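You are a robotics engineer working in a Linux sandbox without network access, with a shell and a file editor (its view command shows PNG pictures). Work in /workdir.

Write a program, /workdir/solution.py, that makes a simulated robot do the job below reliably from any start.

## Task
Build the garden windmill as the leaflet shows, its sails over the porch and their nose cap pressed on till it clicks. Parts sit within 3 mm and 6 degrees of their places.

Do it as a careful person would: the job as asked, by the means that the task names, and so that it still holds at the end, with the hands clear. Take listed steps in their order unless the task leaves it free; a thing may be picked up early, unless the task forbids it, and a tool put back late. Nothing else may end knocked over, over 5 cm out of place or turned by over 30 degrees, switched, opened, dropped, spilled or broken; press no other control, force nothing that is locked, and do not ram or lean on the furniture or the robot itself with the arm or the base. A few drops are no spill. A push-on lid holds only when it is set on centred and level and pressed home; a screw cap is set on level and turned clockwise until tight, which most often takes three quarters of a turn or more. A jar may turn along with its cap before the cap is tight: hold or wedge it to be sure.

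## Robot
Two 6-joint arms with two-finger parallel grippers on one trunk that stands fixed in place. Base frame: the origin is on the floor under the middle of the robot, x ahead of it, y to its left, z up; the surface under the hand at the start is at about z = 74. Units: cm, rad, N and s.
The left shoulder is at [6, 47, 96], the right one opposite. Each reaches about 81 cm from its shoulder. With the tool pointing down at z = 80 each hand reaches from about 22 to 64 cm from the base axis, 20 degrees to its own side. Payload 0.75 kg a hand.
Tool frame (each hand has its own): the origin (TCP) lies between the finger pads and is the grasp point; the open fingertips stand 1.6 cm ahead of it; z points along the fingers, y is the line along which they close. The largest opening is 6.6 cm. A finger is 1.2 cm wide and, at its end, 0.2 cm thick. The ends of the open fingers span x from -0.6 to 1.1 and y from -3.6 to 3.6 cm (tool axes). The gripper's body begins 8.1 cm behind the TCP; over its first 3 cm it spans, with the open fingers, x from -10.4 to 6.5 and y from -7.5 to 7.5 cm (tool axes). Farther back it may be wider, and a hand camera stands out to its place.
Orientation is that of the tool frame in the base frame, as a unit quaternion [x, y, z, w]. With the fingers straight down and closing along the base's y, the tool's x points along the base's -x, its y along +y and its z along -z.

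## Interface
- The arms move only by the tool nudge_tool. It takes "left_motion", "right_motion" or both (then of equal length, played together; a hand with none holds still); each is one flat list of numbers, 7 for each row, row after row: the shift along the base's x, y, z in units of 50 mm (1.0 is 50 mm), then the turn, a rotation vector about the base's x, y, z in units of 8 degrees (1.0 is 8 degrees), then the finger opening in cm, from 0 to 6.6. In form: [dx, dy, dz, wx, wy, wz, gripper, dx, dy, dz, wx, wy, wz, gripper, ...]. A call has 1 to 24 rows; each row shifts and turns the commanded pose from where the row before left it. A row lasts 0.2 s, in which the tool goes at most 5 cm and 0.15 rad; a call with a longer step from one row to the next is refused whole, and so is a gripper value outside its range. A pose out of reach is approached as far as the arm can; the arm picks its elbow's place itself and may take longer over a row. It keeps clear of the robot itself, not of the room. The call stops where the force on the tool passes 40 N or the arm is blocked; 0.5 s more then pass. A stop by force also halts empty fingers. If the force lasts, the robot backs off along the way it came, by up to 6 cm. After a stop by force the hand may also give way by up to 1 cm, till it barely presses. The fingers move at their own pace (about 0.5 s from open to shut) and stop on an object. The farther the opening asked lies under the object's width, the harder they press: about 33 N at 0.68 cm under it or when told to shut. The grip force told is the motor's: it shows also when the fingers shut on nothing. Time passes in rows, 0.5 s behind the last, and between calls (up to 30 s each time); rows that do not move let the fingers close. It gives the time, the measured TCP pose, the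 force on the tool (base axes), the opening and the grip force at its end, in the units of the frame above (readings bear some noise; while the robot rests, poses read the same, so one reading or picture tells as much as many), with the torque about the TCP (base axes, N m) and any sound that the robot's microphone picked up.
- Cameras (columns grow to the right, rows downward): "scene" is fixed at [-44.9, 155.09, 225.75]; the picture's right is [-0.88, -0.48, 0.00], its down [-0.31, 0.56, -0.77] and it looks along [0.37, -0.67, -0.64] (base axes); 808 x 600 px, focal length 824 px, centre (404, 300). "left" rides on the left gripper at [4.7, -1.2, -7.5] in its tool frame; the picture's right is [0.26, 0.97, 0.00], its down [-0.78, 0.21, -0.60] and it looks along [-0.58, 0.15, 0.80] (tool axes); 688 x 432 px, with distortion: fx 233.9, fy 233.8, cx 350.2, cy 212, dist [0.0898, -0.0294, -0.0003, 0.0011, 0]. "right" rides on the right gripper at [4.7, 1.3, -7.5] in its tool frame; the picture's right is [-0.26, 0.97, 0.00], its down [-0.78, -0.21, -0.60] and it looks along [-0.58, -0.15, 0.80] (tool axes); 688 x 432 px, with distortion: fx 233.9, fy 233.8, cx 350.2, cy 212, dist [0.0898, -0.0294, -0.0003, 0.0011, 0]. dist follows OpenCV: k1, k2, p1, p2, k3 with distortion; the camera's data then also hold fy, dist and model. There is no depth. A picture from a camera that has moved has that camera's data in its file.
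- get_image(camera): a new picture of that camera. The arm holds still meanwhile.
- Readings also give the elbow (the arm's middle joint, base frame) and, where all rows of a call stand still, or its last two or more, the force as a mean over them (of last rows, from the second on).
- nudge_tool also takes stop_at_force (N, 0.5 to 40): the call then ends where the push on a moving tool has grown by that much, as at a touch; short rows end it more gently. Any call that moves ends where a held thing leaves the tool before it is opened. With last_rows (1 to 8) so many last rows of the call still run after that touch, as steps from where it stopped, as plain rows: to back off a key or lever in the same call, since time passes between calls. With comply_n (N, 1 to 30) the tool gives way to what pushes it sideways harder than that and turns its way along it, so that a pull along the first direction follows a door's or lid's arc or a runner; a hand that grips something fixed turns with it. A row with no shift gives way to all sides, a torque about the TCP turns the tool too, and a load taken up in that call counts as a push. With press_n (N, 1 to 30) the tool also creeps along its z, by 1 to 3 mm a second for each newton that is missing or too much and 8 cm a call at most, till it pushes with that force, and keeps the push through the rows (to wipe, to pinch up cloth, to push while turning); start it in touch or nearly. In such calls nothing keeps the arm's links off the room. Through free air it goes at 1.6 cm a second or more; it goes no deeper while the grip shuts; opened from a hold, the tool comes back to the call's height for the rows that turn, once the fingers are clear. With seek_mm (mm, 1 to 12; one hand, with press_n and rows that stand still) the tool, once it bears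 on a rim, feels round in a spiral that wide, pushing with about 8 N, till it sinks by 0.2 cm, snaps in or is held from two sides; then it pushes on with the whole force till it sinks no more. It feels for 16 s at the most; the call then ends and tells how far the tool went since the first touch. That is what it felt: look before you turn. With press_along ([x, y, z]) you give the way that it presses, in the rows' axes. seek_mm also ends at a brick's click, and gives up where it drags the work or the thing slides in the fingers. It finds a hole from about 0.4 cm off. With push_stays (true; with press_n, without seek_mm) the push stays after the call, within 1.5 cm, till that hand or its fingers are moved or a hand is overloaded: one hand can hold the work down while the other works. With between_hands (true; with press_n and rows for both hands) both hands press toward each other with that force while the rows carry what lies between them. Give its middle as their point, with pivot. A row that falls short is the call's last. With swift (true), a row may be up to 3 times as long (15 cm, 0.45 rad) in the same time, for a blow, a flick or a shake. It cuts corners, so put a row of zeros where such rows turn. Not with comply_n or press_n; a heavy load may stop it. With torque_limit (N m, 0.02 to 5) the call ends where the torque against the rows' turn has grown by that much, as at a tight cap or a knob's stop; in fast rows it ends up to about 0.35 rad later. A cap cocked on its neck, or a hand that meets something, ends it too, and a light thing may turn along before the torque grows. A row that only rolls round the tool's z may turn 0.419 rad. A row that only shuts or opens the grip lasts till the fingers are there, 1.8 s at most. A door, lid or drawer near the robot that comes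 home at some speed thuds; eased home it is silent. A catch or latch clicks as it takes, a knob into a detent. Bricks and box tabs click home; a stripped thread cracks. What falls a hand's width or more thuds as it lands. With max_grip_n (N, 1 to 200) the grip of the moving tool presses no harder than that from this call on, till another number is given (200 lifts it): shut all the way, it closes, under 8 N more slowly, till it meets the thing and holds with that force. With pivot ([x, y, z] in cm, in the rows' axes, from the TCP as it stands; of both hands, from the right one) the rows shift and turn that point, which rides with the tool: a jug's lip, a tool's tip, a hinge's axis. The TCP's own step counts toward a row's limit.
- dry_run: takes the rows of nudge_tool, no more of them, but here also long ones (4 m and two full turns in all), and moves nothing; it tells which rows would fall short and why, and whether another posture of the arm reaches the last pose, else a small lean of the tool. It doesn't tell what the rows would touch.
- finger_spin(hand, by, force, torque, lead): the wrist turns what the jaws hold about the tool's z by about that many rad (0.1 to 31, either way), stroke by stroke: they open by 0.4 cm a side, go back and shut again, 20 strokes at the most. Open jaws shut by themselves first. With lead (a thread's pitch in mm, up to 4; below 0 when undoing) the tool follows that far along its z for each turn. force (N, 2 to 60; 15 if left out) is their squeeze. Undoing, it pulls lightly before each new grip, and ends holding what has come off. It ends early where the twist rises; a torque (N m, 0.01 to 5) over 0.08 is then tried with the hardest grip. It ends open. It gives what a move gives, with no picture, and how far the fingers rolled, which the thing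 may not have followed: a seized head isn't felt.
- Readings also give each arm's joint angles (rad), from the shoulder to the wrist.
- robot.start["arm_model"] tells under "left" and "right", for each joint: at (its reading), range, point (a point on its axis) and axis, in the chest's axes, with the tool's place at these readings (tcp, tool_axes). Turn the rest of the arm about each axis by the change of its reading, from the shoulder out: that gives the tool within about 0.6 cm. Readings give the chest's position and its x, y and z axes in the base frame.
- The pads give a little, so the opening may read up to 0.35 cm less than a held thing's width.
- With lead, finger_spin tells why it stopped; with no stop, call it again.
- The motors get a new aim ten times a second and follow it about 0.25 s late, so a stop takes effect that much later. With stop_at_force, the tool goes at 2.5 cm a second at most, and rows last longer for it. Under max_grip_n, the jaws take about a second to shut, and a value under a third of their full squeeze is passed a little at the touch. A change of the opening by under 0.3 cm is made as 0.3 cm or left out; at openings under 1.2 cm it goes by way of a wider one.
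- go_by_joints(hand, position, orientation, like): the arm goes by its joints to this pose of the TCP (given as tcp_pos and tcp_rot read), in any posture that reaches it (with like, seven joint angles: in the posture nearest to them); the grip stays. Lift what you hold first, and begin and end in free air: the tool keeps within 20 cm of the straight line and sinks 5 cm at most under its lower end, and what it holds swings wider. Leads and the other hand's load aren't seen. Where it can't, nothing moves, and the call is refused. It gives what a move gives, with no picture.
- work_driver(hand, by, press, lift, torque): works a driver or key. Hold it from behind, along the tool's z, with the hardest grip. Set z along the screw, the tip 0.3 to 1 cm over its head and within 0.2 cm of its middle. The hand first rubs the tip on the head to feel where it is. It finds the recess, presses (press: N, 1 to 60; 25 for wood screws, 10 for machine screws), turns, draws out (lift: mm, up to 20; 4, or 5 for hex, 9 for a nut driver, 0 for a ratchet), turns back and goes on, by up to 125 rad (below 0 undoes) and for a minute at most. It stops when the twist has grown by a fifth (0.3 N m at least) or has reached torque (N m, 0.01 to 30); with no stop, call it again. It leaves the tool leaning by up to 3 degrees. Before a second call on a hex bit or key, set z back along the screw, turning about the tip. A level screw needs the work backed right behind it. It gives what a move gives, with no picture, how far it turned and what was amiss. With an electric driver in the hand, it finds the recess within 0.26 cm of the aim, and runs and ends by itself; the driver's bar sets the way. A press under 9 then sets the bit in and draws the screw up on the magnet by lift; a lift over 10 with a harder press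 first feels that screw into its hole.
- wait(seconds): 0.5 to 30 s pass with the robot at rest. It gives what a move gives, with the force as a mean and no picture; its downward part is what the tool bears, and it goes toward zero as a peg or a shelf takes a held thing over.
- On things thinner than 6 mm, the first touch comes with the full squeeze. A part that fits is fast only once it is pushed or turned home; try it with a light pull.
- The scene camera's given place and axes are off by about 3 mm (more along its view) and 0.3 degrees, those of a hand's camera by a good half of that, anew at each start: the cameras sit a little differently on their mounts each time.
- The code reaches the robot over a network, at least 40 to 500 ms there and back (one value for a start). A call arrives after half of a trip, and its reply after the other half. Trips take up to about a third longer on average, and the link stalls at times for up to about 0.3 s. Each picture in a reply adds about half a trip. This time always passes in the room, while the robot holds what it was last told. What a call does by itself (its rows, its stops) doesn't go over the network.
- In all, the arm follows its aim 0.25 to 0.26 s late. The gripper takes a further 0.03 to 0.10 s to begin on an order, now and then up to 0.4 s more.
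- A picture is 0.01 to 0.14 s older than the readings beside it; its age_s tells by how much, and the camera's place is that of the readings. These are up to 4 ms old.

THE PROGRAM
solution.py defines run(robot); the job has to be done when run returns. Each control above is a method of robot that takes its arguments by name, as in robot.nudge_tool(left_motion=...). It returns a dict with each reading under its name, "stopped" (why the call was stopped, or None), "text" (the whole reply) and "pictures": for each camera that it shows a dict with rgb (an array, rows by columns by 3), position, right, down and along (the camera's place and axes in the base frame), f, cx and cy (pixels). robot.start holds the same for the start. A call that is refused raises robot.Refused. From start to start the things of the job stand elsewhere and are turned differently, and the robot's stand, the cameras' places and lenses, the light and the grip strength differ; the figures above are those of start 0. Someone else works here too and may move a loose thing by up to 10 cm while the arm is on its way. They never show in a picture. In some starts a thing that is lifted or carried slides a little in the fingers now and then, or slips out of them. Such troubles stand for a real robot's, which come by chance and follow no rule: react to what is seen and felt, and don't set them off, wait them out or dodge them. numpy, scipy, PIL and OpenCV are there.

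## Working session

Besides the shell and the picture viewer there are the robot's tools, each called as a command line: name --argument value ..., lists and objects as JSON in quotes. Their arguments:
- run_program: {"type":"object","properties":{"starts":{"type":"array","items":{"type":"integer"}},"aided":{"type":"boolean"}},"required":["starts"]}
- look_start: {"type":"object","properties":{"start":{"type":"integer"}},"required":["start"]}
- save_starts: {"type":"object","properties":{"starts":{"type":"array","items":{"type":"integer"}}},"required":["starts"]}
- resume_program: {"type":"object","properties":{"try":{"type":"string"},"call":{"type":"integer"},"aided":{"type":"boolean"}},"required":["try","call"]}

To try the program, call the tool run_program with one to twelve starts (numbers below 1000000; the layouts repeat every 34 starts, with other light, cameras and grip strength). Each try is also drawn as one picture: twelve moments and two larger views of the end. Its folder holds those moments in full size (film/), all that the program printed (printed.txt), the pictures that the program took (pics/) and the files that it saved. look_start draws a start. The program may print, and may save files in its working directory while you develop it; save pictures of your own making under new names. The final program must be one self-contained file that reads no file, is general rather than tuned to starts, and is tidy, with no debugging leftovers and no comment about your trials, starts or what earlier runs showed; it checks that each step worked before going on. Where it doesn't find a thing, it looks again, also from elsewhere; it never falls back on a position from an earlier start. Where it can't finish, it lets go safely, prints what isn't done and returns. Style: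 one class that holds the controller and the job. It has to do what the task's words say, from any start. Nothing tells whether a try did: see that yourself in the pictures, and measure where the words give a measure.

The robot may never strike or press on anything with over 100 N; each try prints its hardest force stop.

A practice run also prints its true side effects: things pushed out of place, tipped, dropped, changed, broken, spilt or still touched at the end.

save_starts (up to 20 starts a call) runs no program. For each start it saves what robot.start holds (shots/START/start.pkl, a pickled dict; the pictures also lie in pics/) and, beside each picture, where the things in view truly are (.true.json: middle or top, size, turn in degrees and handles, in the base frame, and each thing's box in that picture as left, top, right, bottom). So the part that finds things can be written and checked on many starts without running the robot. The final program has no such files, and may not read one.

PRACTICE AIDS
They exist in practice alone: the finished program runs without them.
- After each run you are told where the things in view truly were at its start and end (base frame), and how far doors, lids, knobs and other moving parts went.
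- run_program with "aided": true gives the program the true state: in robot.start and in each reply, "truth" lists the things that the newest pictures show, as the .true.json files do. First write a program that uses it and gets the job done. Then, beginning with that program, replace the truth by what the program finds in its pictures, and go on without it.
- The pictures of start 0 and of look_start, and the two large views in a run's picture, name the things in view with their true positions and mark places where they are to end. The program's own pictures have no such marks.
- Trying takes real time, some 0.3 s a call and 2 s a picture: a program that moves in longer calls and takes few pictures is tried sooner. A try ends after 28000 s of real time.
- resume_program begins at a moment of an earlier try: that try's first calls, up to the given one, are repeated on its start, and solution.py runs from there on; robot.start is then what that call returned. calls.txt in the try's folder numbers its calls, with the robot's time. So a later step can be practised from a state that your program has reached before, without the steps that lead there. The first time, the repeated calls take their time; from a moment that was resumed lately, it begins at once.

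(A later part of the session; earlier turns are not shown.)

```bash
cd /workdir && cat src/c_arm.py src/f_motion.py
```

```text
# ---------------------------------------------------------------- the arm

SHOULDERS = dict(left=move(6, 47, 96), right=move(6, -47, 96))
JOINT_SIGNS = dict(left=np.array([-1, 1, 1, -1, 1, -1]), right=np.ones(6))
JOINT_AXES = (Z, Y, Y, Z, Y, Z)
LINKS = (move(), move(), move(5.955, 0, 30), move(z=30), move(), move(z=19.97))
JOINT_LOW = np.array([-2.0, -0.9, 0.45, -2.95, 0.28, -2.95])
JOINT_HIGH = np.array([2.0, 1.22, 2.75, 2.95, 2.0, 2.95])
REACH = 60.0
STIFFNESS = np.array([175, 400, 330, 57, 150, 12.7]) * 100  # of the joints, in N cm for each rad
RUN_UP = np.array([4, 8, 10, 10, 10, 10]) / 1000  # the least run over which a joint takes up its friction
PARKED = np.array([0.0, -0.45, 1.9, 0.0, 1.2, 0.0])
PLATFORM = solid_set([(box(-25, 17.9, -62, 62, 76.8, 84.1), "iron"), (box(-99, -8, -30, 30, 84, 199), "iron")]
                     + [(box(-2, 14, y - 8, y + 8, 83, 101), "iron") for y in (47, -47)], 50)


def joint_frames(joints):
    """The frame behind each joint, from the shoulder; the last is the tool's."""
    frames = [np.eye(4)]
    for j in range(6):
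        frames.append(frames[-1] @ LINKS[j] @ spin(JOINT_AXES[j], joints[..., j]))
    return frames[1:]


def solve_joints(pose):
    """Joint angles for tool poses given from the shoulder; out of reach, the arm comes out straight."""
    x, y, z = np.moveaxis(place_of(pose) - 19.97 * pose[..., :3, Z], -1, 0)
    upper, crook = np.hypot(5.955, 30), np.arctan2(5.955, 30)
    bend = np.arccos(np.clip((x * x + y * y + z * z - upper ** 2 - 900) / (60 * upper), -1, 1))
    waist = np.arctan2(y, x)
    lift = np.arctan2(np.hypot(x, y), z) - np.arctan2(30 * np.sin(bend), upper + 30 * np.cos(bend)) - crook
    wrist = spin(Y, -lift - bend - crook) @ spin(Z, -waist) @ pose
    return np.stack([waist, lift, bend + crook, np.arctan2(wrist[..., Y, Z], wrist[..., X, Z]),
                     np.arccos(np.clip(wrist[..., Z, Z], -1, 1)), np.arctan2(wrist[..., Z, Y], -wrist[..., Z, X])], -1)


def joint_motion(joints, axes):
    """How each joint moves axes that ride with the tool and are given from the shoulder."""
    frames = joint_frames(joints)
    return np.transpose([adjoint(inv(axes) @ frame)[:, 3 + axis] for frame, axis in zip(frames, JOINT_AXES)])


def tool_steps(track):
    """The shifts and turns of the tool from each posture to the next."""
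    poses = joint_frames(track)[-1]
    turns = Rotation.from_matrix(poses[1:, :3, :3] @ np.swapaxes(poses[:-1, :3, :3], 1, 2))
    return np.diff(place_of(poses), axis=0), turns.as_rotvec()


def strides(track, shift, turn):
    """How many steps of at most this shift and turn it takes from each posture to the next."""
    shifts, turns = tool_steps(track)
    return np.max([length(shifts) / shift, length(turns) / turn, np.abs(np.diff(track, axis=0)).max(1) / turn], axis=0)


def resample(track, marks, wanted):
    """A track whose rows lie at these marks, interpolated at others."""
    return np.transpose([np.interp(wanted, marks, column) for column in np.transpose(track)])


def joint_room(joints):
    """How far the joint nearest to an end of its working range is from it."""
    return np.minimum(joints - JOINT_LOW, JOINT_HIGH - joints).min(-1)


def aims_for(joints, ways, push):
    """The aims that bring the joints there against gravity and friction, the pads bearing with a force and moment.

    Each joint comes the way given; a way of 0 leaves it at rest.
    """
    frames = joint_frames(joints)
    elbow, wrist, pads = place_of(frames[2]), place_of(frames[3]), place_of(frames[5] @ PAD)
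    hand = place_of(frames[5] @ move(-1.5, 0, -10.5)) - wrist
    weight = 0.081 * elbow + 0.119 * wrist + 0.074 * hand
    shoulder, roll, pitch = ((np.cross(lever, -UP) * frames[j][..., :3, JOINT_AXES[j]]).sum(-1)
                             for j, lever in ((1, weight), (3, 0.074 * hand), (4, 0.074 * hand)))
    sag = np.stack(np.broadcast_arrays(0, 3 + 2.95 * shoulder, 6.5, 9 * roll, 6 * pitch, 0), -1)
    play = np.stack(np.broadcast_arrays(3.2, 10.3 + 1.5 * shoulder, 8.5, 4, 4, 4), -1)
    torques = np.stack([((np.cross(pads - place_of(frame), push[:3]) + push[3:]) * frame[..., :3, axis]).sum(-1)
                        for frame, axis in zip(frames, JOINT_AXES)], -1)
    return joints + (ways * play - sag) / 1000 + torques / STIFFNESS


FINGER = np.array([(x, 0.11 * (1.4 - z) + outer * thickness, z) for outer in (0, 1) for x, z, thickness in (
    (-0.1, 1.55, 0.25), (0.92, 1.55, 0.25), (2.3, -5.2, 2.1), (-2.6, -5.2, 2.1))])
KNUCKLE = prism([(1.9, -3.6), (2.8, -4.8), (2.8, -5.5), (2.2, -7.3), (-2.2, -7.3), (-2.7, -5.3)], 0.65, 3.0)
JAW = solid_set([(FINGER + np.sign(FINGER - (0.4, 0, 0)) * (0.08, 0, 0.08), "hole"), (KNUCKLE, "hole")], 50)
FINGER_POINTS = np.vstack([FINGER, solid_set([(FINGER, "iron")], 0.7).points, KNUCKLE,
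                           np.linspace(FINGER[4:6].mean(0), FINGER[6:].mean(0), 8)])
HAND_BALLS = np.array(
    [(0, y, -9.9, 2.0) for y in (-5.8, -3, 0, 3, 5.8)] + [(5.0, y, -8.6, 1.7) for y in (-1.2, 1.2)]
    + [(3, 0, -10.5, 2.2), (-4.5, 0, -12.5, 2.6)] + [(-8, y, z, 2.7) for y in (-1, 1) for z in (-10.6, -13)]
    + [(x, y, -8.9, 0.9) for x in (-0.9, 0.9) for y in (-6.8, 6.8)] + [(-3, 0, -9.7, 1.8)]
    + [(0, 0, z, 3.6) for z in (-13, -16.5, -20)])
FOREARM_BALLS = np.array([(0, 0, z, 3.6) for z in np.arange(-30, 0, 4.3)])


def jaw_points(points, opening):
    """Points of one finger, put on both at this opening, in the tool's axes."""
    return np.vstack([(points + (0, opening / 2, 0)) * (1, side, 1) for side in (1, -1)])


def hand_balls(opening, spare=0):
    """Centres and radii of balls that stand for the gripper and a margin round it, in the tool's axes."""
    fingers = jaw_points(FINGER_POINTS, opening)
    margins = (0.06 + 0.02 * spare) * (1.55 - fingers[:, Z])
    return np.vstack([np.c_[fingers, margins], HAND_BALLS + (0, 0, 0, 0.5 + 0.15 * spare)])


def finger_balls(opening):
    """A few balls that enclose the fingers."""
    return np.array([(0, side * (opening / 2 + y), z, radius) for side in (1, -1)
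                     for y, z, radius in ((0.2, 0.6, 1.2), (0.8, -2, 2), (1.6, -5.5, 2.9))])


def drawn_back(tools, out, distance):
    """Tool poses moved midway between this direction and their own way back."""
    return shifted(tools, distance * unit(unit(out) - tools[..., :3, Z]))


def drag_way(here, there):
    """The first few stances by which the foot is dragged toward another.

    In a turn on the spot its friction would twist the jaws open, so it is kept sliding to and fro while it turns.
    """
    change = stance_change(here, there)
    count = int(max(length(change[:2]) / 3.5, abs(change[2]) / 0.13)) + 1
    sway = np.sqrt(max(0, (18 * change[2]) ** 2 - length(change[:2]) ** 2)) / count / 2
    shares, sides = (np.arange(count) + 0.5) / count, (-1.0) ** np.arange(count)
    between = np.outer(shares, change) + np.outer(sides, sway * unit(np.cross(change + 0.01, UP)))
    return here + np.vstack([0 * change, between, change])[:8]


def fits_in(offsets, blur):
    """The chance that a part goes into its opening when it is this far off."""
    return (0.5 - 0.5 * np.tanh((np.abs(offsets) - 0.07) / blur)).prod(-1)


def load_balls(thing, pose):
    """Points on and in a thing at this pose, as balls of no size."""
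    points = np.vstack([thing.bulk.corners, thing.bulk.points])
    points = np.vstack([points, thing.middle + (points[::3] - thing.middle) * (0.5, 0.5, 1)])
    return np.c_[apply(pose, points), np.zeros(len(points))]


def gaps(centres, radii, obstacles, far=3.0):
    """For each set of balls, how near it comes to a (solids, pose) of the list; at most `far`."""
    gap = np.full(len(centres), far)
    low, high = centres - (radii + far)[:, None], centres + (radii + far)[:, None]
    lowest, highest = low.min(1), high.max(1)
    for solids, pose in obstacles:
        corners = apply(pose, solids.corners)
        sets = np.flatnonzero(((highest > corners.min(0)) & (lowest < corners.max(0))).all(-1))
        rows, balls = np.nonzero(((high[sets] > corners.min(0)) & (low[sets] < corners.max(0))).all(-1))
        if len(rows):
            distances = distance_to(solids, apply(inv(pose), centres[sets[rows], balls]))
            np.minimum.at(gap, sets[rows], distances - radii[balls])
    return gap


    # ------------------------------------------------------------ moving

    def note(self, reply):
        """Takes in the readings of a reply; the TCP's place refines the rounded joint angles."""
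        for hand, arm in self.arms.items():
            joints = np.delete(reply[f"{hand}_joint angles"], 2) * JOINT_SIGNS[hand]
            tcp = place_of(joint_frames(joints)[-1])
            rest = reply[f"{hand}_tcp_pos"] - place_of(SHOULDERS[hand]) - tcp
            self.set_joints(hand, joints + np.linalg.pinv(joint_motion(joints, move(*tcp))[:3]) @ rest)
            arm.width = reply[f"{hand}_grip_width"]
        if "thud" in reply["text"]:
            self.shaken = STEPS
        self.snapped |= self.mounted("red") and any(sound in reply["text"] for sound in ("snap", "click"))
        return reply

    def aims(self, hand, joints, ways):
        """The aims for these postures, with the hand's load and the push that it is to keep up."""
        arm = self.arms[hand]
        return aims_for(joints, ways, arm.push + (0, 0, self.parts[arm.load].model.weight if arm.load else 0, 0, 0, 0))

    def check_move(self, hands, reply):
        """Raises if a move was cut short, or if something holds a hand back that isn't meant to push."""
        if reply["stopped"] or any("out of reach" in key for key in reply):
            for arm in self.arms.values():
                arm.aim, arm.in_step = arm.joints, False
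            raise RuntimeError(f"the move was cut short ({reply['stopped'] or 'out of reach'})")
        for hand in hands:
            arm = self.arms[hand]
            due = np.clip(arm.joints, *(arm.joints + arm.aim - self.aims(hand, arm.joints, way) for way in (1, -1)))
            if length(place_of(self.tool(hand, due) - self.tool(hand))) > 1.5 and not arm.push.any():
                arm.in_step = False
                raise RuntimeError(f"the {hand} hand has met something")
        return reply

    def drive(self, **aims):
        """Sends the aims of one arm's joints, or of both arms', as rows."""
        tracks = {hand: np.vstack([self.arms[hand].aim, rows]) for hand, rows in aims.items()}
        cuts = np.ceil(np.max([strides(track, 4.5, 0.14) for track in tracks.values()], axis=0) + 1e-9)
        times = np.cumsum(np.r_[0, np.repeat(1 / cuts, cuts.astype(int))])
        for first in range(0, len(times) - 1, 24):
            orders = {}
            for hand, track in tracks.items():
                track = resample(track, np.arange(len(track)), times[first:first + 25])
                shifts, turns = tool_steps(track)
                self.arms[hand].aim = track[-1]
                rows = np.c_[shifts / 5, turns / (8 * DEG), np.full(len(shifts), self.arms[hand].opening)]
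                orders[f"{hand}_motion"] = rows.ravel().tolist()
            reply = self.check_move(aims, self.note(self.robot.nudge_tool(**orders)))
        return reply

    def set_aim(self, hand, aim):
        """Sets the aims of the joints exactly, or by rows where the robot declines that."""
        pose, arm = SHOULDERS[hand] @ joint_frames(aim)[-1], self.arms[hand]
        turn, like = Rotation.from_matrix(pose[:3, :3]).as_quat(), np.insert(aim * JOINT_SIGNS[hand], 2, 0)
        try:
            reply = self.note(self.robot.go_by_joints(
                hand=hand, position=place_of(pose).tolist(), orientation=turn.tolist(), like=like.tolist()))
        except self.robot.Refused:
            self.trace("refused")
            return self.drive(**{hand: [aim]})
        arm.aim, arm.in_step = aim, True
        return self.check_move([hand], reply)

    def set_jaws(self, hand, opening):
        arm = self.arms[hand]
        if opening != arm.opening or opening > arm.width + 0.5:
            arm.opening = opening
            self.drive(**{hand: [arm.aim]})

    def posture(self, hand, tool):
        """The joint angles for a pose of the tool; raises if it is out of reach."""
        joints = self.joints_for(hand, tool)
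        if np.min(joint_room(joints)) < -0.1:
            raise RuntimeError("a pose is out of reach")
        return joints

    def follow(self, hand, postures, pace):
        """Goes through these postures at so many cm a row, starting and ending gently."""
        arm = self.arms[hand]
        if not arm.in_step:
            self.set_aim(hand, self.aims(hand, arm.joints, 0))
        track = np.vstack([arm.joints, postures])
        marks = np.cumsum(np.r_[0, strides(track, pace, 0.13) + 1e-9])
        speeds = np.ones(int(marks[-1]) + 2)
        speeds[[0, -1]] = 0.5
        track = resample(track, marks, np.cumsum(np.r_[0, speeds]) * marks[-1] / speeds.sum())
        ways = np.clip(np.diff(track, axis=0) / 0.0005, -1, 1)
        arm.parked = False
        return self.drive(**{hand: self.aims(hand, track, np.vstack([0.8 * ways[0], ways]))})

    def glide(self, hand, tool, pace=1.0):
        """Takes the tool straight to this pose."""
        start = self.tool(hand) @ PAD
        way = start @ twist(np.linspace(0, untwist(inv(start) @ tool @ PAD), 13)[1:]) @ inv(PAD)
        return self.follow(hand, self.posture(hand, way), pace)

    def back_off(self, hand, ends, pace=1.0):
        """Takes the tool straight to one of these poses that is within reach, if any; best to the first clear one."""
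        postures = self.joints_for(hand, np.array(ends))
        room = self.clearance(hand, postures, self.body(hand), self.obstacles([self.arms[hand].load]), True)
        usable = joint_room(postures) > -0.09
        if usable.any():
            self.glide(hand, ends[np.where(usable, np.minimum(room, 0), -np.inf).argmax()], pace)

    def edge_to(self, hand, joints, straight=False):
        """A short, exact move. To go straight after a turn of direction, it first takes up the friction."""
        start = self.arms[hand].joints
        ways = np.clip((joints - start) / 0.001, -1, 1)
        if straight:
            self.set_aim(hand, self.aims(hand, start, 0.7 * ways))
        return self.set_aim(hand, self.aims(hand, joints, ways))

    def poise(self, hand, tool, back):
        """Brings the tool exactly to a pose in free air, every joint coming from the side that `back` lies on."""
        goal = self.posture(hand, tool)
        away = self.posture(hand, shifted(tool, back)) - goal
        self.edge_to(hand, goal + np.copysign(np.maximum(np.abs(away), RUN_UP), away))
        self.edge_to(hand, goal)
```

```bash
cd /workdir && sed -n 1,330p src/h_job.py
```

```text
    # ------------------------------------------------------------ finding parts

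    def survey(self):
        """Pictures of the whole table from both hands; after the first time, from other places."""
        views, again = [], bool(self.parts or self.failures)
        for x, y, heading, pitch in OUTLOOKS + self.random.uniform((-5, 0, -25, -8), (0, 4, 25, 0)) * again:
            for hand, side in zip(HANDS, (1, -1)):
                tools = upright(x, side * y, np.array([106, 115]), side * heading * DEG) @ spin(Y, np.pi - pitch * DEG)
                postures = solve_joints(inv(SHOULDERS[hand]) @ tools)
                room = self.clearance(hand, postures, hand_balls(WIDEST), self.obstacles())
                usable = (joint_room(postures) > 0) & (room > 2)
                if usable.any():
                    self.travel(hand, postures[usable.argmax()])
                    views.append(self.snap(hand))
        return views

    def take_stock(self):
        """Finds the table and every thing on it, with a closer look at those that are in doubt."""
        views = self.survey()
        self.anchor_cameras(views)
        for name in SEARCH_ORDER:
            found = self.discover(views, name, self.on_table)
            if name != "leaflet" and (not found or found.merit < SURE):
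                self.unsure.append(name)
        self.learn_from(views, [name for name in self.parts if name != "leaflet"])
        for name in self.parts.keys() & LOOKALIKES:
            self.face_right_way(views, name)
        self.unsure = [name for name in self.unsure if name not in self.parts or not self.search_near(name)]

    def search_near(self, name):
        """Looks for a part afresh round the place where it should be; one that was aloft may lie on other things."""
        x, y, z = place_of(self.pose_of(name))
        views = [self.snap(hand) for hand in self.go_around(np.array([x, y, max(z - 5, TABLE)]))]

        def near(points):
            return self.on_table(points) & (length(points[..., :2] - (x, y)) < 25)

        return self.discover(views, name, near, self.aloft(name))

    def nearer_hand(self, point):
        """The hand nearer to a point, after the other one has made room."""
        hand = HANDS[int(point[Y] < 0)]
        self.park(OTHER[hand])
        return hand

    def go_around(self, point, axis=UP, distance=28):
        """Yields a hand whose camera looks at a place nearly along an axis, each time from another side."""
        hand = self.nearer_hand(point)
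        postures = self.viewpoints(hand, point, distance)
        cameras = self.camera(hand, postures)
        sights = unit(place_of(cameras) - point)
        merits = np.abs(sights @ axis) * (sights[:, Z] > 0.4)
        for _ in range(min(3, len(postures))):
            best = merits.argmax()
            self.travel(hand, postures[best])
            yield hand
            turned, aside = length(cameras[:, :3, X] - cameras[best, :3, X]), length(sights - sights[best])
            merits = np.min([merits, 0.6 * turned, 0.5 + 0.7 * aside], axis=0)

    def make_out_front(self, name):
        """Looks at the ends of a nearly symmetric part till it is clear which way it faces."""
        pose, views = self.pose_of(name), []
        for hand in self.go_around(apply(pose, [MODELS[name].middle])[0], pose[:3, Y], 15 + MODELS[name].radius):
            view = self.look(hand, **self.upset_of(name))
            if name in view.found:
                views.append(view)
                self.face_right_way(views, name)
                if not self.reversible[name]:
                    return
        self.reversible[name] = False
        if not views:
            self.unsure.append(name)

    def review(self, name):
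        """Looks at a part from several sides; gives whether it is still there, and notes if it has left its seat."""
        point, eyes, score = apply(self.pose_of(name), [MODELS[name].middle])[0], [], 0
        hand, loose = self.nearer_hand(point), name in FITTINGS + ["deck"] and self.mounted(name)
        while len(eyes) < 3 and abs(score) < 2 and (posture := self.vantage(hand, point, [name], eyes)) is not None:
            self.travel(hand, posture)
            view = self.look(hand, **self.upset_of(name), **({name: (JOLT, np.eye(4))} if loose else {}))
            eyes.append(place_of(view.pose))
            score += 1 if name in view.found else -1
        self.trace("review", name, score)
        if loose and score > 0 and not self.sits(name, SEATS[name]):
            self.parts[name].seat = None
        self.reviewed = name if score > 0 else None
        return score > 0

    def find(self, name):
        """Looks for a part where it should be, then round that place, then all over the table."""
        if name in self.parts:
            dropped = self.aloft(name) and not self.parts[name].on
            if not dropped and self.review(name):
                return
            base = self.chain(name)[-1]
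            name = base if base != name and not self.review(base) else name
            self.unsure += [other for other in self.pile(name)[1:] if not self.parts[other].seat]
            if self.search_near(name):
                return
        if not self.discover(self.survey(), name, self.on_table):
            raise RuntimeError(f"the {name} is nowhere to be seen")

    # ------------------------------------------------------------ handling parts

    def holds(self, hand):
        """Whether the jaws still have their part where they took it, and not by a thinner end."""
        arm = self.arms[hand]
        return arm.load and arm.width > 0.9 * arm.gauge - 0.05

    def check_load(self, hand, **upsets):
        """Sees how the part lies in the fingers now, also through the other hand's camera if that stands by.

        Gives the parts that were seen well. A hand's own camera sees a flat part edge on, which tells little.
        """
        arm, seen = self.arms[hand], set()
        if not self.holds(hand):
            raise RuntimeError(f"the {arm.load} has left the hand")
        self.loosen(arm.load, (0.01, 0.003, 0.01, 0.003 / arm.grip.width, 0.005, 0.001), inv(self.hold(hand)) @ PAD)
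        for eye in (OTHER[hand], hand):
            if eye == hand and arm.grip.width < 0.6:
                seen |= set(self.look(eye, **upsets).found) - {arm.load}
            elif not self.arms[eye].parked:
                seen |= set(self.look(eye, **upsets, **{arm.load: (SLIP, inv(self.hold(hand)) @ PAD)}).found)
        return seen

    def base_tips(self, hand, seat):
        """Looks at the held part and its seat; gives whether the base has tipped, or may have."""
        hinged = {} if seat.hinge is None else {seat.on: (TIP, seat.hinge)}
        seen = self.check_load(hand, **hinged)
        return any(base not in seen or length(self.off_seat(base, SEATS[base])[3:5]) > 0.04 for base in hinged)

    def reach_for(self, name, hand, grip):
        """Brings the open jaws round a part, looking at it on the way."""
        arm, upsets, lag = self.arms[hand], self.upset_of(name), np.zeros(3)
        self.travel(hand, self.posture(hand, drawn_back(self.pose_of(name) @ grip.pose, UP, STAND_OFF)))
        for base, (spread, axes) in upsets.items():
            self.loosen(base, np.multiply(spread, 0.1), axes)
        if not {self.reviewed, *self.look(hand, **upsets).found} & set(self.chain(name)):
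            raise RuntimeError(f"the {name} is not where it was")
        arm.grip, self.reviewed = grip, None
        self.set_jaws(hand, grip.opening)
        self.glide(hand, drawn_back(self.pose_of(name) @ grip.pose, UP, 1.0))
        for allowed in (0.3, 0.5):
            due = self.pose_of(name) @ grip.pose
            self.edge_to(hand, self.posture(hand, shifted(due, np.clip(0.6 * lag, -0.4, 0.4))))
            lag = place_of((due - self.tool(hand)) @ PAD)
            self.look(hand)
            self.trace("at grip", untwist(inv(self.pose_of(name) @ grip.pose @ PAD) @ self.tool(hand) @ PAD))
            if length(place_of((self.pose_of(name) @ grip.pose - self.tool(hand)) @ PAD)) < allowed:
                return
        raise RuntimeError(f"the jaws did not get round the {name}")

    def relax(self, hand):
        """Takes the strain off an arm where it stands."""
        self.arms[hand].push[:] = 0
        self.set_aim(hand, self.aims(hand, self.arms[hand].joints, 0))

    def shut(self, name, hand):
        """Shuts the jaws and checks by their opening that they have met the part."""
        arm = self.arms[hand]
        self.set_jaws(hand, 0)
        if not -0.35 < arm.width - arm.grip.width < 0.2 + 3 * abs(arm.grip.skew):
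            raise RuntimeError(f"the jaws missed the {name}")
        arm.gauge = min(arm.width, arm.grip.width)

    def take(self, name, hand, grip):
        """Grips a part, which the jaws centre and square up between them."""
        arm, part = self.arms[hand], self.parts[name]
        self.reach_for(name, hand, grip)
        arm.origin, arm.tries = spot_at(part.pose), 3
        if part.seat:
            arm.origin = changed(part.seat, pose=inv(self.pose_of(part.on)) @ part.pose)
        self.shut(name, hand)
        base = part.on
        self.pass_to(name, hand)
        if base in FIXTURES + SAILS:
            self.loosen(base, (0.1, 0.1, 0.005, 0.001, 0.001, 0.015))
        if grip.skew:
            part.pose = part.pose @ spin(Z, grip.skew - np.copysign(cocking(grip, arm.width), grip.skew))
            self.loosen(name, JOLT)
            return self.check_load(hand)
        pad = grip.pose @ PAD
        self.loosen(name, (0.03, 0.2, 0.03, 0.05, 0.01, 0.05), pad)
        motion = np.zeros((6, len(self.doubt)))
        motion[:, self.slots[name]] = adjoint(inv(pad))
        motion[:, self.slots[hand, "mount"]] = adjoint(inv(part.pose @ pad))
        self.pin(motion, untwist(inv(PAD) @ self.hold(hand) @ pad), (9, 0.04, 9, 0.005 + 0.03 / grip.width, 9, 0.008))

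    def over_seat(self, hand, seat, offset):
        """The tool's pose that holds its part so far off a seat, in the axes of its entry."""
        return shifted(self.seat_pose(seat), self.entry(seat)[:3, :3] @ offset) @ inv(self.hold(hand))

    def watch(self, hand, seat):
        """Brings the other hand's camera to a new place from which it sees the held part meet its seat."""
        name, eye = self.arms[hand].load, OTHER[hand]
        posture = self.vantage(eye, place_of(self.entry(seat)), [name, seat.on or name],
                               [] if self.arms[eye].parked else [place_of(self.camera(eye))],
                               place_of(self.seat_pose(seat) - self.pose_of(name)))
        if posture is not None:
            self.travel(eye, posture)
            seen = self.check_load(hand)
            if seat.on and not seen & set(self.pile(self.chain(seat.on)[-1])):
                self.unsure.append(seat.on)
                raise RuntimeError(f"the {seat.on} is not where it was")

    def hover(self, hand, seat, spot, trim):
        """Holds the part still at a spot off the seat, and learns by how much the aim has to be trimmed for that.

        Gives whether the base has stayed at rest.
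        """
        name = self.arms[hand].load
        for _ in range(4):
            if spot[Z] > seat.rim:
                self.poise(hand, self.over_seat(hand, seat, spot + trim), 0.5 * self.entry(seat)[:3, Z])
            else:
                self.edge_to(hand, self.posture(hand, self.over_seat(hand, seat, spot + trim)))
            trim -= 0.5 * np.clip(self.off_seat(name, seat)[:3] - spot, -0.3, 0.3) * (spot[Z] > seat.rim)
            if self.base_tips(hand, seat):
                self.trace("tips", self.off_seat(name, seat))
                return False
            off = self.off_seat(name, seat)
            self.trace("hover", spot, off, trim)
            if (np.abs(off - np.r_[spot, 0, 0, 0]) < np.add(seat.play, (0.03, 0.03, 0.13, 0.02, 0.02, 0.01))).all():
                break
        return True

    def lower(self, hand, seat, spot, trim):
        """Feels toward the seat in short steps, which press only lightly, till the part stops or its base gives way."""
        name, start, stalls, gives = self.arms[hand].load, self.entry(seat), 0, False
        off = self.off_seat(name, seat)
        while stalls < 2 and off[Z] > seat.short + 0.04 and not gives:
            aside = spot[:2] + np.clip(off[:2] - spot[:2], -0.25, 0.25) * (off[Z] < min(seat.rim, 1.2) - 0.25)
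            depth = max(off[Z] - (0.25 if seat.yields else 0.35), seat.short - 0.1) - 0.15 * stalls
            self.edge_to(hand, self.posture(hand, self.over_seat(hand, seat, np.r_[aside, depth] + trim)))
            if seat.yields and self.off_seat(name, seat)[Z] < seat.rim - 0.1:
                self.allow_lean(seat)
                gives = self.base_tips(hand, seat) or place_of(inv(start) @ self.entry(seat))[Z] < -0.25
            before, off = off, self.off_seat(name, seat)
            stalls = stalls + 1 if before[Z] - off[Z] < 0.1 else 0
            self.trace("lower", off, place_of(inv(start) @ self.entry(seat)))
        if not seat.yields:
            self.check_load(hand)

    def hold_serves(self, hand, seat):
        """Whether the hand can take its part into a seat as it lies in the fingers now."""
        arm = self.arms[hand]
        posture = self.joints_for(hand, self.over_seat(hand, seat, np.zeros(3))[None])
        room = self.clearance(hand, posture, hand_balls(arm.width), self.obstacles([arm.load]), True)
        return joint_room(posture) > -0.08 and room > -0.3

    def insert(self, hand, seat):
        """Offers the held part to its seat, each time where the opening most likely is, till it is in."""
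        name, trim = self.arms[hand].load, np.zeros(3)
        height = min(self.off_seat(name, seat)[Z] + 0.3, seat.rim + 0.25)
        guesses = self.random.normal(size=(500, 2)) * self.random.choice([0.05, 0.1, 0.16], (500, 1))
        guesses[0] = 0
        weights = np.ones(len(guesses))
        for attempt in range(14):
            if seat.on and attempt in (2, 6, 10):
                if height > seat.rim:
                    self.glide(hand, self.over_seat(hand, seat, np.r_[0.25 * seat.start[:2], seat.rim + 1]))
                self.watch(hand, seat)
            if seat is not self.arms[hand].origin and not self.hold_serves(hand, seat):
                raise RuntimeError(f"the {name} has slid too far in the fingers")
            chances = fits_in(guesses[:, None] - guesses, 0.03) @ weights
            spot = np.r_[guesses[chances.argmax() if attempt > 2 else 0], height]
            clear = self.hover(hand, seat, spot, trim)
            if clear:
                self.lower(hand, seat, spot, trim)
            off = self.off_seat(name, seat)
            if off[Z] < seat.enough:
                return
            weights *= 1 - 0.8 * fits_in(guesses - off[:2], 0.02)
            height = min(off[Z] + 0.4, seat.rim + (0.25 if clear else 1))
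            self.settle()
            self.edge_to(hand, self.posture(hand, self.over_seat(hand, seat, np.r_[off[:2], height] + trim)), True)
        self.mistrust_arms()
        self.unsure.append(seat.on or name)
        raise RuntimeError(f"the {name} does not go in")

    def squeeze(self, hand, give):
        """Pushes the hands together along the shaft, ever harder, till the nose clicks or they have gone `give`."""
        other, along = OTHER[hand], -self.entry(SEATS["nose"])[:3, Z]
        homes, trims = {side: self.tool(side) for side in HANDS}, dict.fromkeys(HANDS, 0)
        force, felt, rise = 0.0, 0.0, 2.0
        for turn in range(60):
            gone = {side: place_of(self.tool(side) - homes[side]) for side in HANDS}
            sunk = (gone[hand] - gone[other]) @ along
            self.trace("press", force, sunk, gone[hand] @ self.pose_of("roof")[:3, :3], gone[other] @ self.pose_of("roof")[:3, :3], felt)
            if self.snapped or turn > 35 or felt > 34 or sunk > give:
                rise = -6.0
            if rise < 0 and force == 0:
                break
            steady = max(length(gone[other]), length(gone[hand] - sunk * along)) < 0.3
            force, aims = max(0.0, force + rise * (steady or rise < 0)), {}
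            for side, sign in ((hand, 1), (other, -1)):
                self.arms[side].push[:3] = sign * force * along
                due = self.posture(side, shifted(homes[side], along * sunk * (sign > 0)))
                miss = due - self.arms[side].joints
                trims[side] += 0.5 * (miss - np.clip(miss, -0.002, 0.002))
                aims[side] = [self.aims(side, due, 0) + trims[side]]
            reply = self.drive(**aims)
            felt = max(length(reply[f"{side}_wrist_force"]) for side in HANDS)

    def point_at_nose(self, hand):
        """Leaves the nose on its pin and brings the shut fingertips up to its dome."""
        arm, seat = self.arms[hand], SEATS["nose"]
        grip, out = arm.grip, self.entry(seat)[:3, Z]
        self.let_go(hand, out)
        self.seat("nose", changed(seat, pose=seat.pose @ move(z=0.15), play=(0.05, 0.05, 0.1, 0.04, 0.04, 0.02)))
        self.allow_lean(seat)
        self.look(hand)
        arm.grip = grip
        self.set_jaws(hand, 0)
        tool = self.tool(hand)
        tips = tool @ PAD @ move(np.clip(-3 * out @ tool[:3, X], -0.45, 0.45), 0, 0.3)
        tool = shifted(tool, place_of(self.pose_of("nose") @ move(z=MODELS["nose"].high[Z]) - tips))
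        self.glide(hand, shifted(tool, 0.7 * out))
        self.edge_to(hand, self.posture(hand, tool))
        self.trace("dome", untwist(inv(tool) @ self.tool(hand)), self.off_seat("nose", seat))

    def press_home(self, hand):
        """Presses the nose on till it clicks, while the other hand holds the cap against it.

        If it slides in the jaws before it clicks, the fingertips push it the rest of the way.
        """
        other, plan = OTHER[hand], self.backing(self.pose_of("roof"), self.obstacles())[HANDS.index(hand)]
        if not plan:
            raise RuntimeError("no hand can hold the cap")
```

```bash
cd /workdir && sed -n 330,620p src/h_job.py
```

```text
            raise RuntimeError("no hand can hold the cap")
        self.reach_for("roof", other, plan.grip)
        self.shut("roof", other)
        self.squeeze(hand, 0.5)
        if not self.snapped:
            self.point_at_nose(hand)
            self.squeeze(hand, 1.0)
        self.let_go(other, UP)

    def let_go(self, hand, out):
        """Opens the jaws and draws them back, as nearly by this direction as the arm's reach allows."""
        arm = self.arms[hand]
        if arm.load:
            self.pass_to(arm.load, None)
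        self.relax(hand)
        self.set_jaws(hand, arm.grip.opening)
        arm.grip, tool = None, self.tool(hand)
        self.back_off(hand, [drawn_back(tool, way, share * STAND_OFF) for share in (1, 0.5) for way in (out, UP)])
        self.open_wide(hand)

    def confirm(self, hand, name, seat):
        """Sees whether a part that has been let go sits in its seat."""
        self.settle()
        spread = np.add(seat.play, (0.07, 0.07, 0.12, 0.02, 0.02, 0.02))
        self.enter(name, self.seat_pose(seat), spread, seat.on, seat.lead)
        seen = [other for eye in (hand, OTHER[hand]) if not self.arms[eye].parked
                for other in self.look(eye, **{name: (JOLT, seat.lead)} if eye == hand else {}).found]
        self.trace("left", name, name in seen, self.off_seat(name, seat))
        if seat.hinge is not None and seat.on not in seen:
            self.unsure.insert(0, seat.on)
        if not (name in seen and self.sits(name, seat) or self.review(name) and self.sits(name, seat)):
            raise RuntimeError(f"the {name} does not sit right")
        self.parts[name].seat = seat if seat.on else None

    def sits(self, name, seat):
        """Whether a part lies in its seat. A railing must not lean in its slot; the sails share the shaft's play."""
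        off, slack = self.off_seat(name, seat), 2 if name in SAILS else 1
        if seat is SEATS["nose"]:
            return self.snapped
        if seat.hinge is not None and abs(off[Y] - off[3] * MODELS[name].high[Z]) > 0.18:
            return False
        turn = off[3:5] if name == "finial" else off[3:]
        return not seat.on or length(off[:3] * (0.5, 0.5, 1)) < 0.25 * slack and length(turn) < 5 * DEG * slack

    def deliver(self, hand, seat):
        """Takes the held part into a seat and leaves it there."""
        name = self.arms[hand].load
        if not self.entered(name, seat):
            out = self.entry(SEATS[name])[:3, Z] if self.entered(name, SEATS[name]) else UP
            lifts = max(LIFT, self.arms[hand].origin.rim + 2.7), LIFT, LIFT / 2
            self.back_off(hand, [shifted(self.tool(hand), lift * out) for lift in lifts], 0.7)
            self.park(OTHER[hand])
            self.check_load(hand)
            self.trace("held", self.arms[hand].width, untwist(inv(PAD) @ self.hold(hand) @ self.arms[hand].grip.pose @ PAD))
            self.travel(hand, self.posture(hand, self.over_seat(hand, seat, seat.start)), 2.5)
            if not {name, seat.on or name} <= self.check_load(hand) or seat.on == "shaft":
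                self.watch(hand, seat)
            self.glide(hand, self.over_seat(hand, seat, np.r_[0.25 * seat.start[:2], seat.rim + 1]))
        self.insert(hand, seat)
        self.arms[hand].tries = 0
        if seat is SEATS["nose"] and not self.snapped:
            self.press_home(hand)
        self.let_go(hand, self.entry(seat)[:3, Z])
        self.confirm(hand, name, seat)

    def carry(self, name, stations, limit=np.inf):
        """Takes a part on the first leg of a way through these stations; gives whether there is such a way."""
        for skew in np.array([0] if stations[0].seats[0].on else [0, 12, -12, 22, -22, 32, -32]) * DEG:
            plan = self.choose(self.source(name, skew), *stations, limit=limit)
            if plan:
                grip, seat = plan.grip, stations[0].seats[plan.end]
                self.trace("plan", name, "to", seat.on, "skew", skew, plan.hand, plan.cost, grip.width, grip.pose[Z, X])
                if skew:
                    grip = Bag(pose=spin(Z, skew) @ grip.pose, width=grip.width, skew=skew, opening=WIDEST)
                self.park(OTHER[plan.hand])
                if not self.entered(name, seat):
                    self.relabel(name, MODELS[name].likes[plan.start])
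                self.unsure.append(name)
                self.take(name, plan.hand, grip)
                self.deliver(plan.hand, seat)
                self.unsure.remove(name)
                return True
        return False

    def set_aside(self, name, way):
        """Takes a part, and first what lies on it, off the foot's way; best to where it is within easy reach later."""
        for top in self.pile(name)[::-1]:
            goal, spots = self.prospect(top, way[-1], 0.5), self.free_spots(top, way)
            spots.obstacles += goal.mill
            if not (self.carry(top, [spots, goal]) or self.carry(top, [spots, spots, goal])
                    or self.carry(top, [self.free_spots(top, way)])):
                raise RuntimeError(f"no hand can take the {top} away")

    def turn_over(self, name):
        """Stands a fallen railing up or tips face-down sails onto their back; if need be, first moves them clear."""
        ends = self.free_spots(name, rest=ON_EDGE) if name in SAILS else self.free_spots(name)
        relays = [] if self.choose(self.source(name), ends) else [self.free_spots(name, rest=TOPPLED[name][0])]
        self.unsure.append(name)
        if not self.carry(name, relays + [ends]):
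            raise RuntimeError(f"no hand can turn the {name} over")

    def advance(self, name):
        """Takes a part to its seat or, where no grip allows that, to a place from which one does."""
        for top in self.pile(name)[1:]:
            if not self.parts[top].seat:
                self.set_aside(top, [self.pose_of("foot")])
        if name in SAILS + RAILINGS and self.pose_of(name)[Z, Z] < TOPPLED[name][0][Z, Z] + 0.5:
            return self.turn_over(name)
        if name == "nose":  # it pushes the sails home before it
            self.settle()
        goal = self.goal(name, [SEATS[name]])
        for side, plan in enumerate(self.backing(self.pose_of("roof"), self.obstacles()) if name == "nose" else ()):
            goal.table[side] += plan.cost if plan else np.inf
        if not any(self.carry(name, [self.free_spots(name) for _ in range(relays)] + [goal], limit)
                   for limit in (HANDY, np.inf) for relays in range(3)):
            self.unsure += [SEATS[name].on, name]
            raise RuntimeError(f"no hand can take the {name} to its place")
        if not self.steps_left():
            self.shaken = STEPS
        elif name in RAILINGS and all(map(self.mounted, RAILINGS)):  # one may have jumped when the deck rocked
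            self.shaken = self.shaken or RAILINGS

    def slide_foot(self, there):
        """Drags the foot by its peg toward a stance, as far as one grip allows. It is too heavy to lift."""
        way = drag_way(stance_of(self.pose_of("foot")), there)
        station = self.station("foot", standing(way))
        while True:
            counts = np.isfinite(station.table).cumprod(1).sum(1)
            costs = np.where(np.isfinite(station.table), station.table, 0).max(1) - counts
            side, number = divmod(costs.argmin(), costs.shape[1])
            if counts[side, number] < 2:
                raise RuntimeError("no hand can slide the foot")
            if all(self.has_room(station, side, k, number) for k in range(counts[side, number])):
                break
        hand, grip = HANDS[side], station.thing.grips[number]
        self.park(OTHER[hand])
        self.unsure.append("foot")
        self.reach_for("foot", hand, grip)
        self.shut("foot", hand)
        self.trace("slide", way[0], there, counts[side, number], hand, grip.pose[Z, X])
        for step, tool in zip(np.diff(way, axis=0), station.tools[1:counts[side, number], number]):
            self.arms[hand].push[[0, 1, 5]] = DRAG * unit(step * SCRAPE) * SCRAPE
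            held = inv(self.tool(hand)) @ self.pose_of("foot")
            self.glide(hand, tool, 1.2)
            self.relax(hand)
            self.enter("foot", standing(stance_of(self.tool(hand) @ held)), np.multiply(NUDGE, 0.4))
            if "foot" not in self.look(hand, **self.upset_of("foot")).found:
                raise RuntimeError("the foot has not followed the hand")
            slip = untwist(inv(self.pose_of("foot") @ grip.pose @ PAD) @ self.tool(hand) @ PAD)
            self.trace("slid", step, step[:2] @ tool[:2, :2], stance_of(self.pose_of("foot")), slip, self.arms[hand].width)
            if length(slip * (1, 1, 1, 3, 3, 3)) > 0.65:
                break
        self.let_go(hand, UP)
        self.unsure.remove("foot")

    def true_up(self):
        """Moves the cap back over the foot's middle, from where the pushing has left it in the play of the joints."""
        plans = self.backing(self.pose_of("roof"), self.obstacles())
        plan = min(filter(None, plans), key=lambda plan: plan.cost, default=None)
        if not plan:
            return
        hand, eye = plan.hand, OTHER[plan.hand]
        self.park(eye)
        self.reach_for("roof", hand, plan.grip)
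        self.shut("roof", hand)
        posture = self.vantage(eye, place_of(self.pose_of("small")), ["foot", "floor", "red"])
        if posture is not None:
            self.travel(eye, posture)
        for _ in range(4):
            self.settle()
            seen = {name for side in HANDS for name in self.look(side).found}
            foot = self.pose_of("foot")
            cap, hub = inv(foot) @ self.pose_of("floor"), place_of(inv(self.pose_of("floor")) @ self.pose_of("red"))
            lean = upright(*place_of(cap)[:2], 0, yaw_of(cap) + np.clip(-hub[X] / hub[Y], -0.7 * DEG, 0.7 * DEG))
            self.trace("lean", place_of(cap), hub, yaw_of(cap) / DEG)
            if length(apply(lean, [0 * hub, hub]) - [0 * hub, hub]).max() < 0.1 or not seen & {"floor", *SAILS}:
                break
            self.edge_to(hand, self.posture(hand, foot @ inv(foot @ lean) @ self.tool(hand)), True)
        self.let_go(hand, UP)

    def place_foot(self):
        """Slides the foot to where the hands can reach all seats, after clearing its way."""
        for slack in (1.2, 1.2, 0.6, 0.3):
            site = self.site()
            self.trace("site", stance_of(self.pose_of("foot")), site.legs, site.blockers, site.cost)
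            if not site.legs:
                break
            for name in sorted(site.blockers, key=lambda name: len(self.pile(name))):
                self.set_aside(name, site.way[::3])
            for leg in np.repeat(site.legs, 10, axis=0):
                if length(stance_change(stance_of(self.pose_of("foot")), leg) * SCRAPE) > slack:
                    self.slide_foot(leg)
        self.sited = True

    # ------------------------------------------------------------ the whole job

    def free_hands(self):
        """Puts back what the hands hold and takes them away from whatever they touch."""
        for hand, arm in sorted(self.arms.items(), key=lambda item: bool(item[1].load)):
            if self.holds(hand) and arm.tries:
                arm.tries -= 1
                self.deliver(hand, arm.origin)
            elif arm.grip:
                self.let_go(hand, -self.tool(hand)[:3, Z])

    def inspect(self, names):
        """Looks these parts of the mill over from both sides, and marks each for a closer look that isn't seen well."""
        names, fits, self.shaken = [name for name in names if self.mounted(name) and name != "shaft"], [], []
        railings = [name for name in names if name in RAILINGS]
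        for name in railings:
            self.loosen(name, TIP)
        for hand in HANDS:
            self.park(OTHER[hand])
            posture = self.vantage(hand, place_of(self.seat_pose(SEATS["deck"])), set(names) & set(FITTINGS))
            if posture is not None:
                self.travel(hand, posture)
                fits += [(name, fit) for name, fit in self.look(hand).fits.items() if fit]
        seen = {name for name, fit in fits if fit.found and (name not in railings or self.sits(name, SEATS[name]))}
        seen -= {name for name, fit in fits if name in railings and len(fit.weights) > 50 and fit.quality < 0.33}
        self.trace("unseen", [name for name in names if name not in seen])
        self.unsure += [name for name in names if name not in seen]

    def steps_left(self):
        """What is still to be mounted, in the leaflet's order; the railings farthest from the rack come first."""
        left = [name for name in STEPS if not self.mounted(name)]
        if left and left[0] in RAILINGS:
            rack = place_of(self.pose_of("rack"))
            left.sort(key=lambda name: -length(place_of(self.seat_pose(SEATS[name])) - rack) if name in RAILINGS else 0)
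        return left

    def build(self):
        """Works through the steps; after trouble it frees the hands, finds the parts again and goes on."""
        step = "survey"
        while self.failures.count(step) < PATIENCE:
            try:
                self.free_hands()
                if self.table is None:
                    self.take_stock()
                elif self.unsure:
                    self.find(self.unsure[0])
                    self.unsure.pop(0)
                elif any(self.reversible.values()):
                    self.make_out_front(max(self.reversible, key=self.reversible.get))
                elif not self.sited:
                    step = "foot"
                    self.place_foot()
                elif self.shaken:
                    self.inspect(self.shaken)
                elif self.snapped and not self.mounted("nose"):
                    self.seat("nose", SEATS["nose"])
                elif self.snapped and not self.trued:
                    self.trued = True
                    self.true_up()
                elif self.steps_left():
                    step = self.steps_left()[0]
                    self.advance(step)
                else:
                    break
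            except Exception as trouble:
                print(f"Trouble with the {step}: {trouble}.")
                self.failures.append(step)
        self.leave()

    def leave(self):
        """Lets go, takes the hands clear and tells how far the job has got."""
        for _ in range(6):
            try:
                self.free_hands()
                for hand in HANDS:
                    self.park(hand)
                break
            except Exception as trouble:
                print(f"Trouble in taking the hands clear: {trouble}.")
        left = [name for name in STEPS if not self.mounted(name) or name in self.unsure]
        if left:
            print(f"Not done, or not seen in place: {', '.join(left)}.")
        else:
            print("The windmill is built and its nose cap has clicked.")


def run(robot):
    Windmill(robot).build()
```

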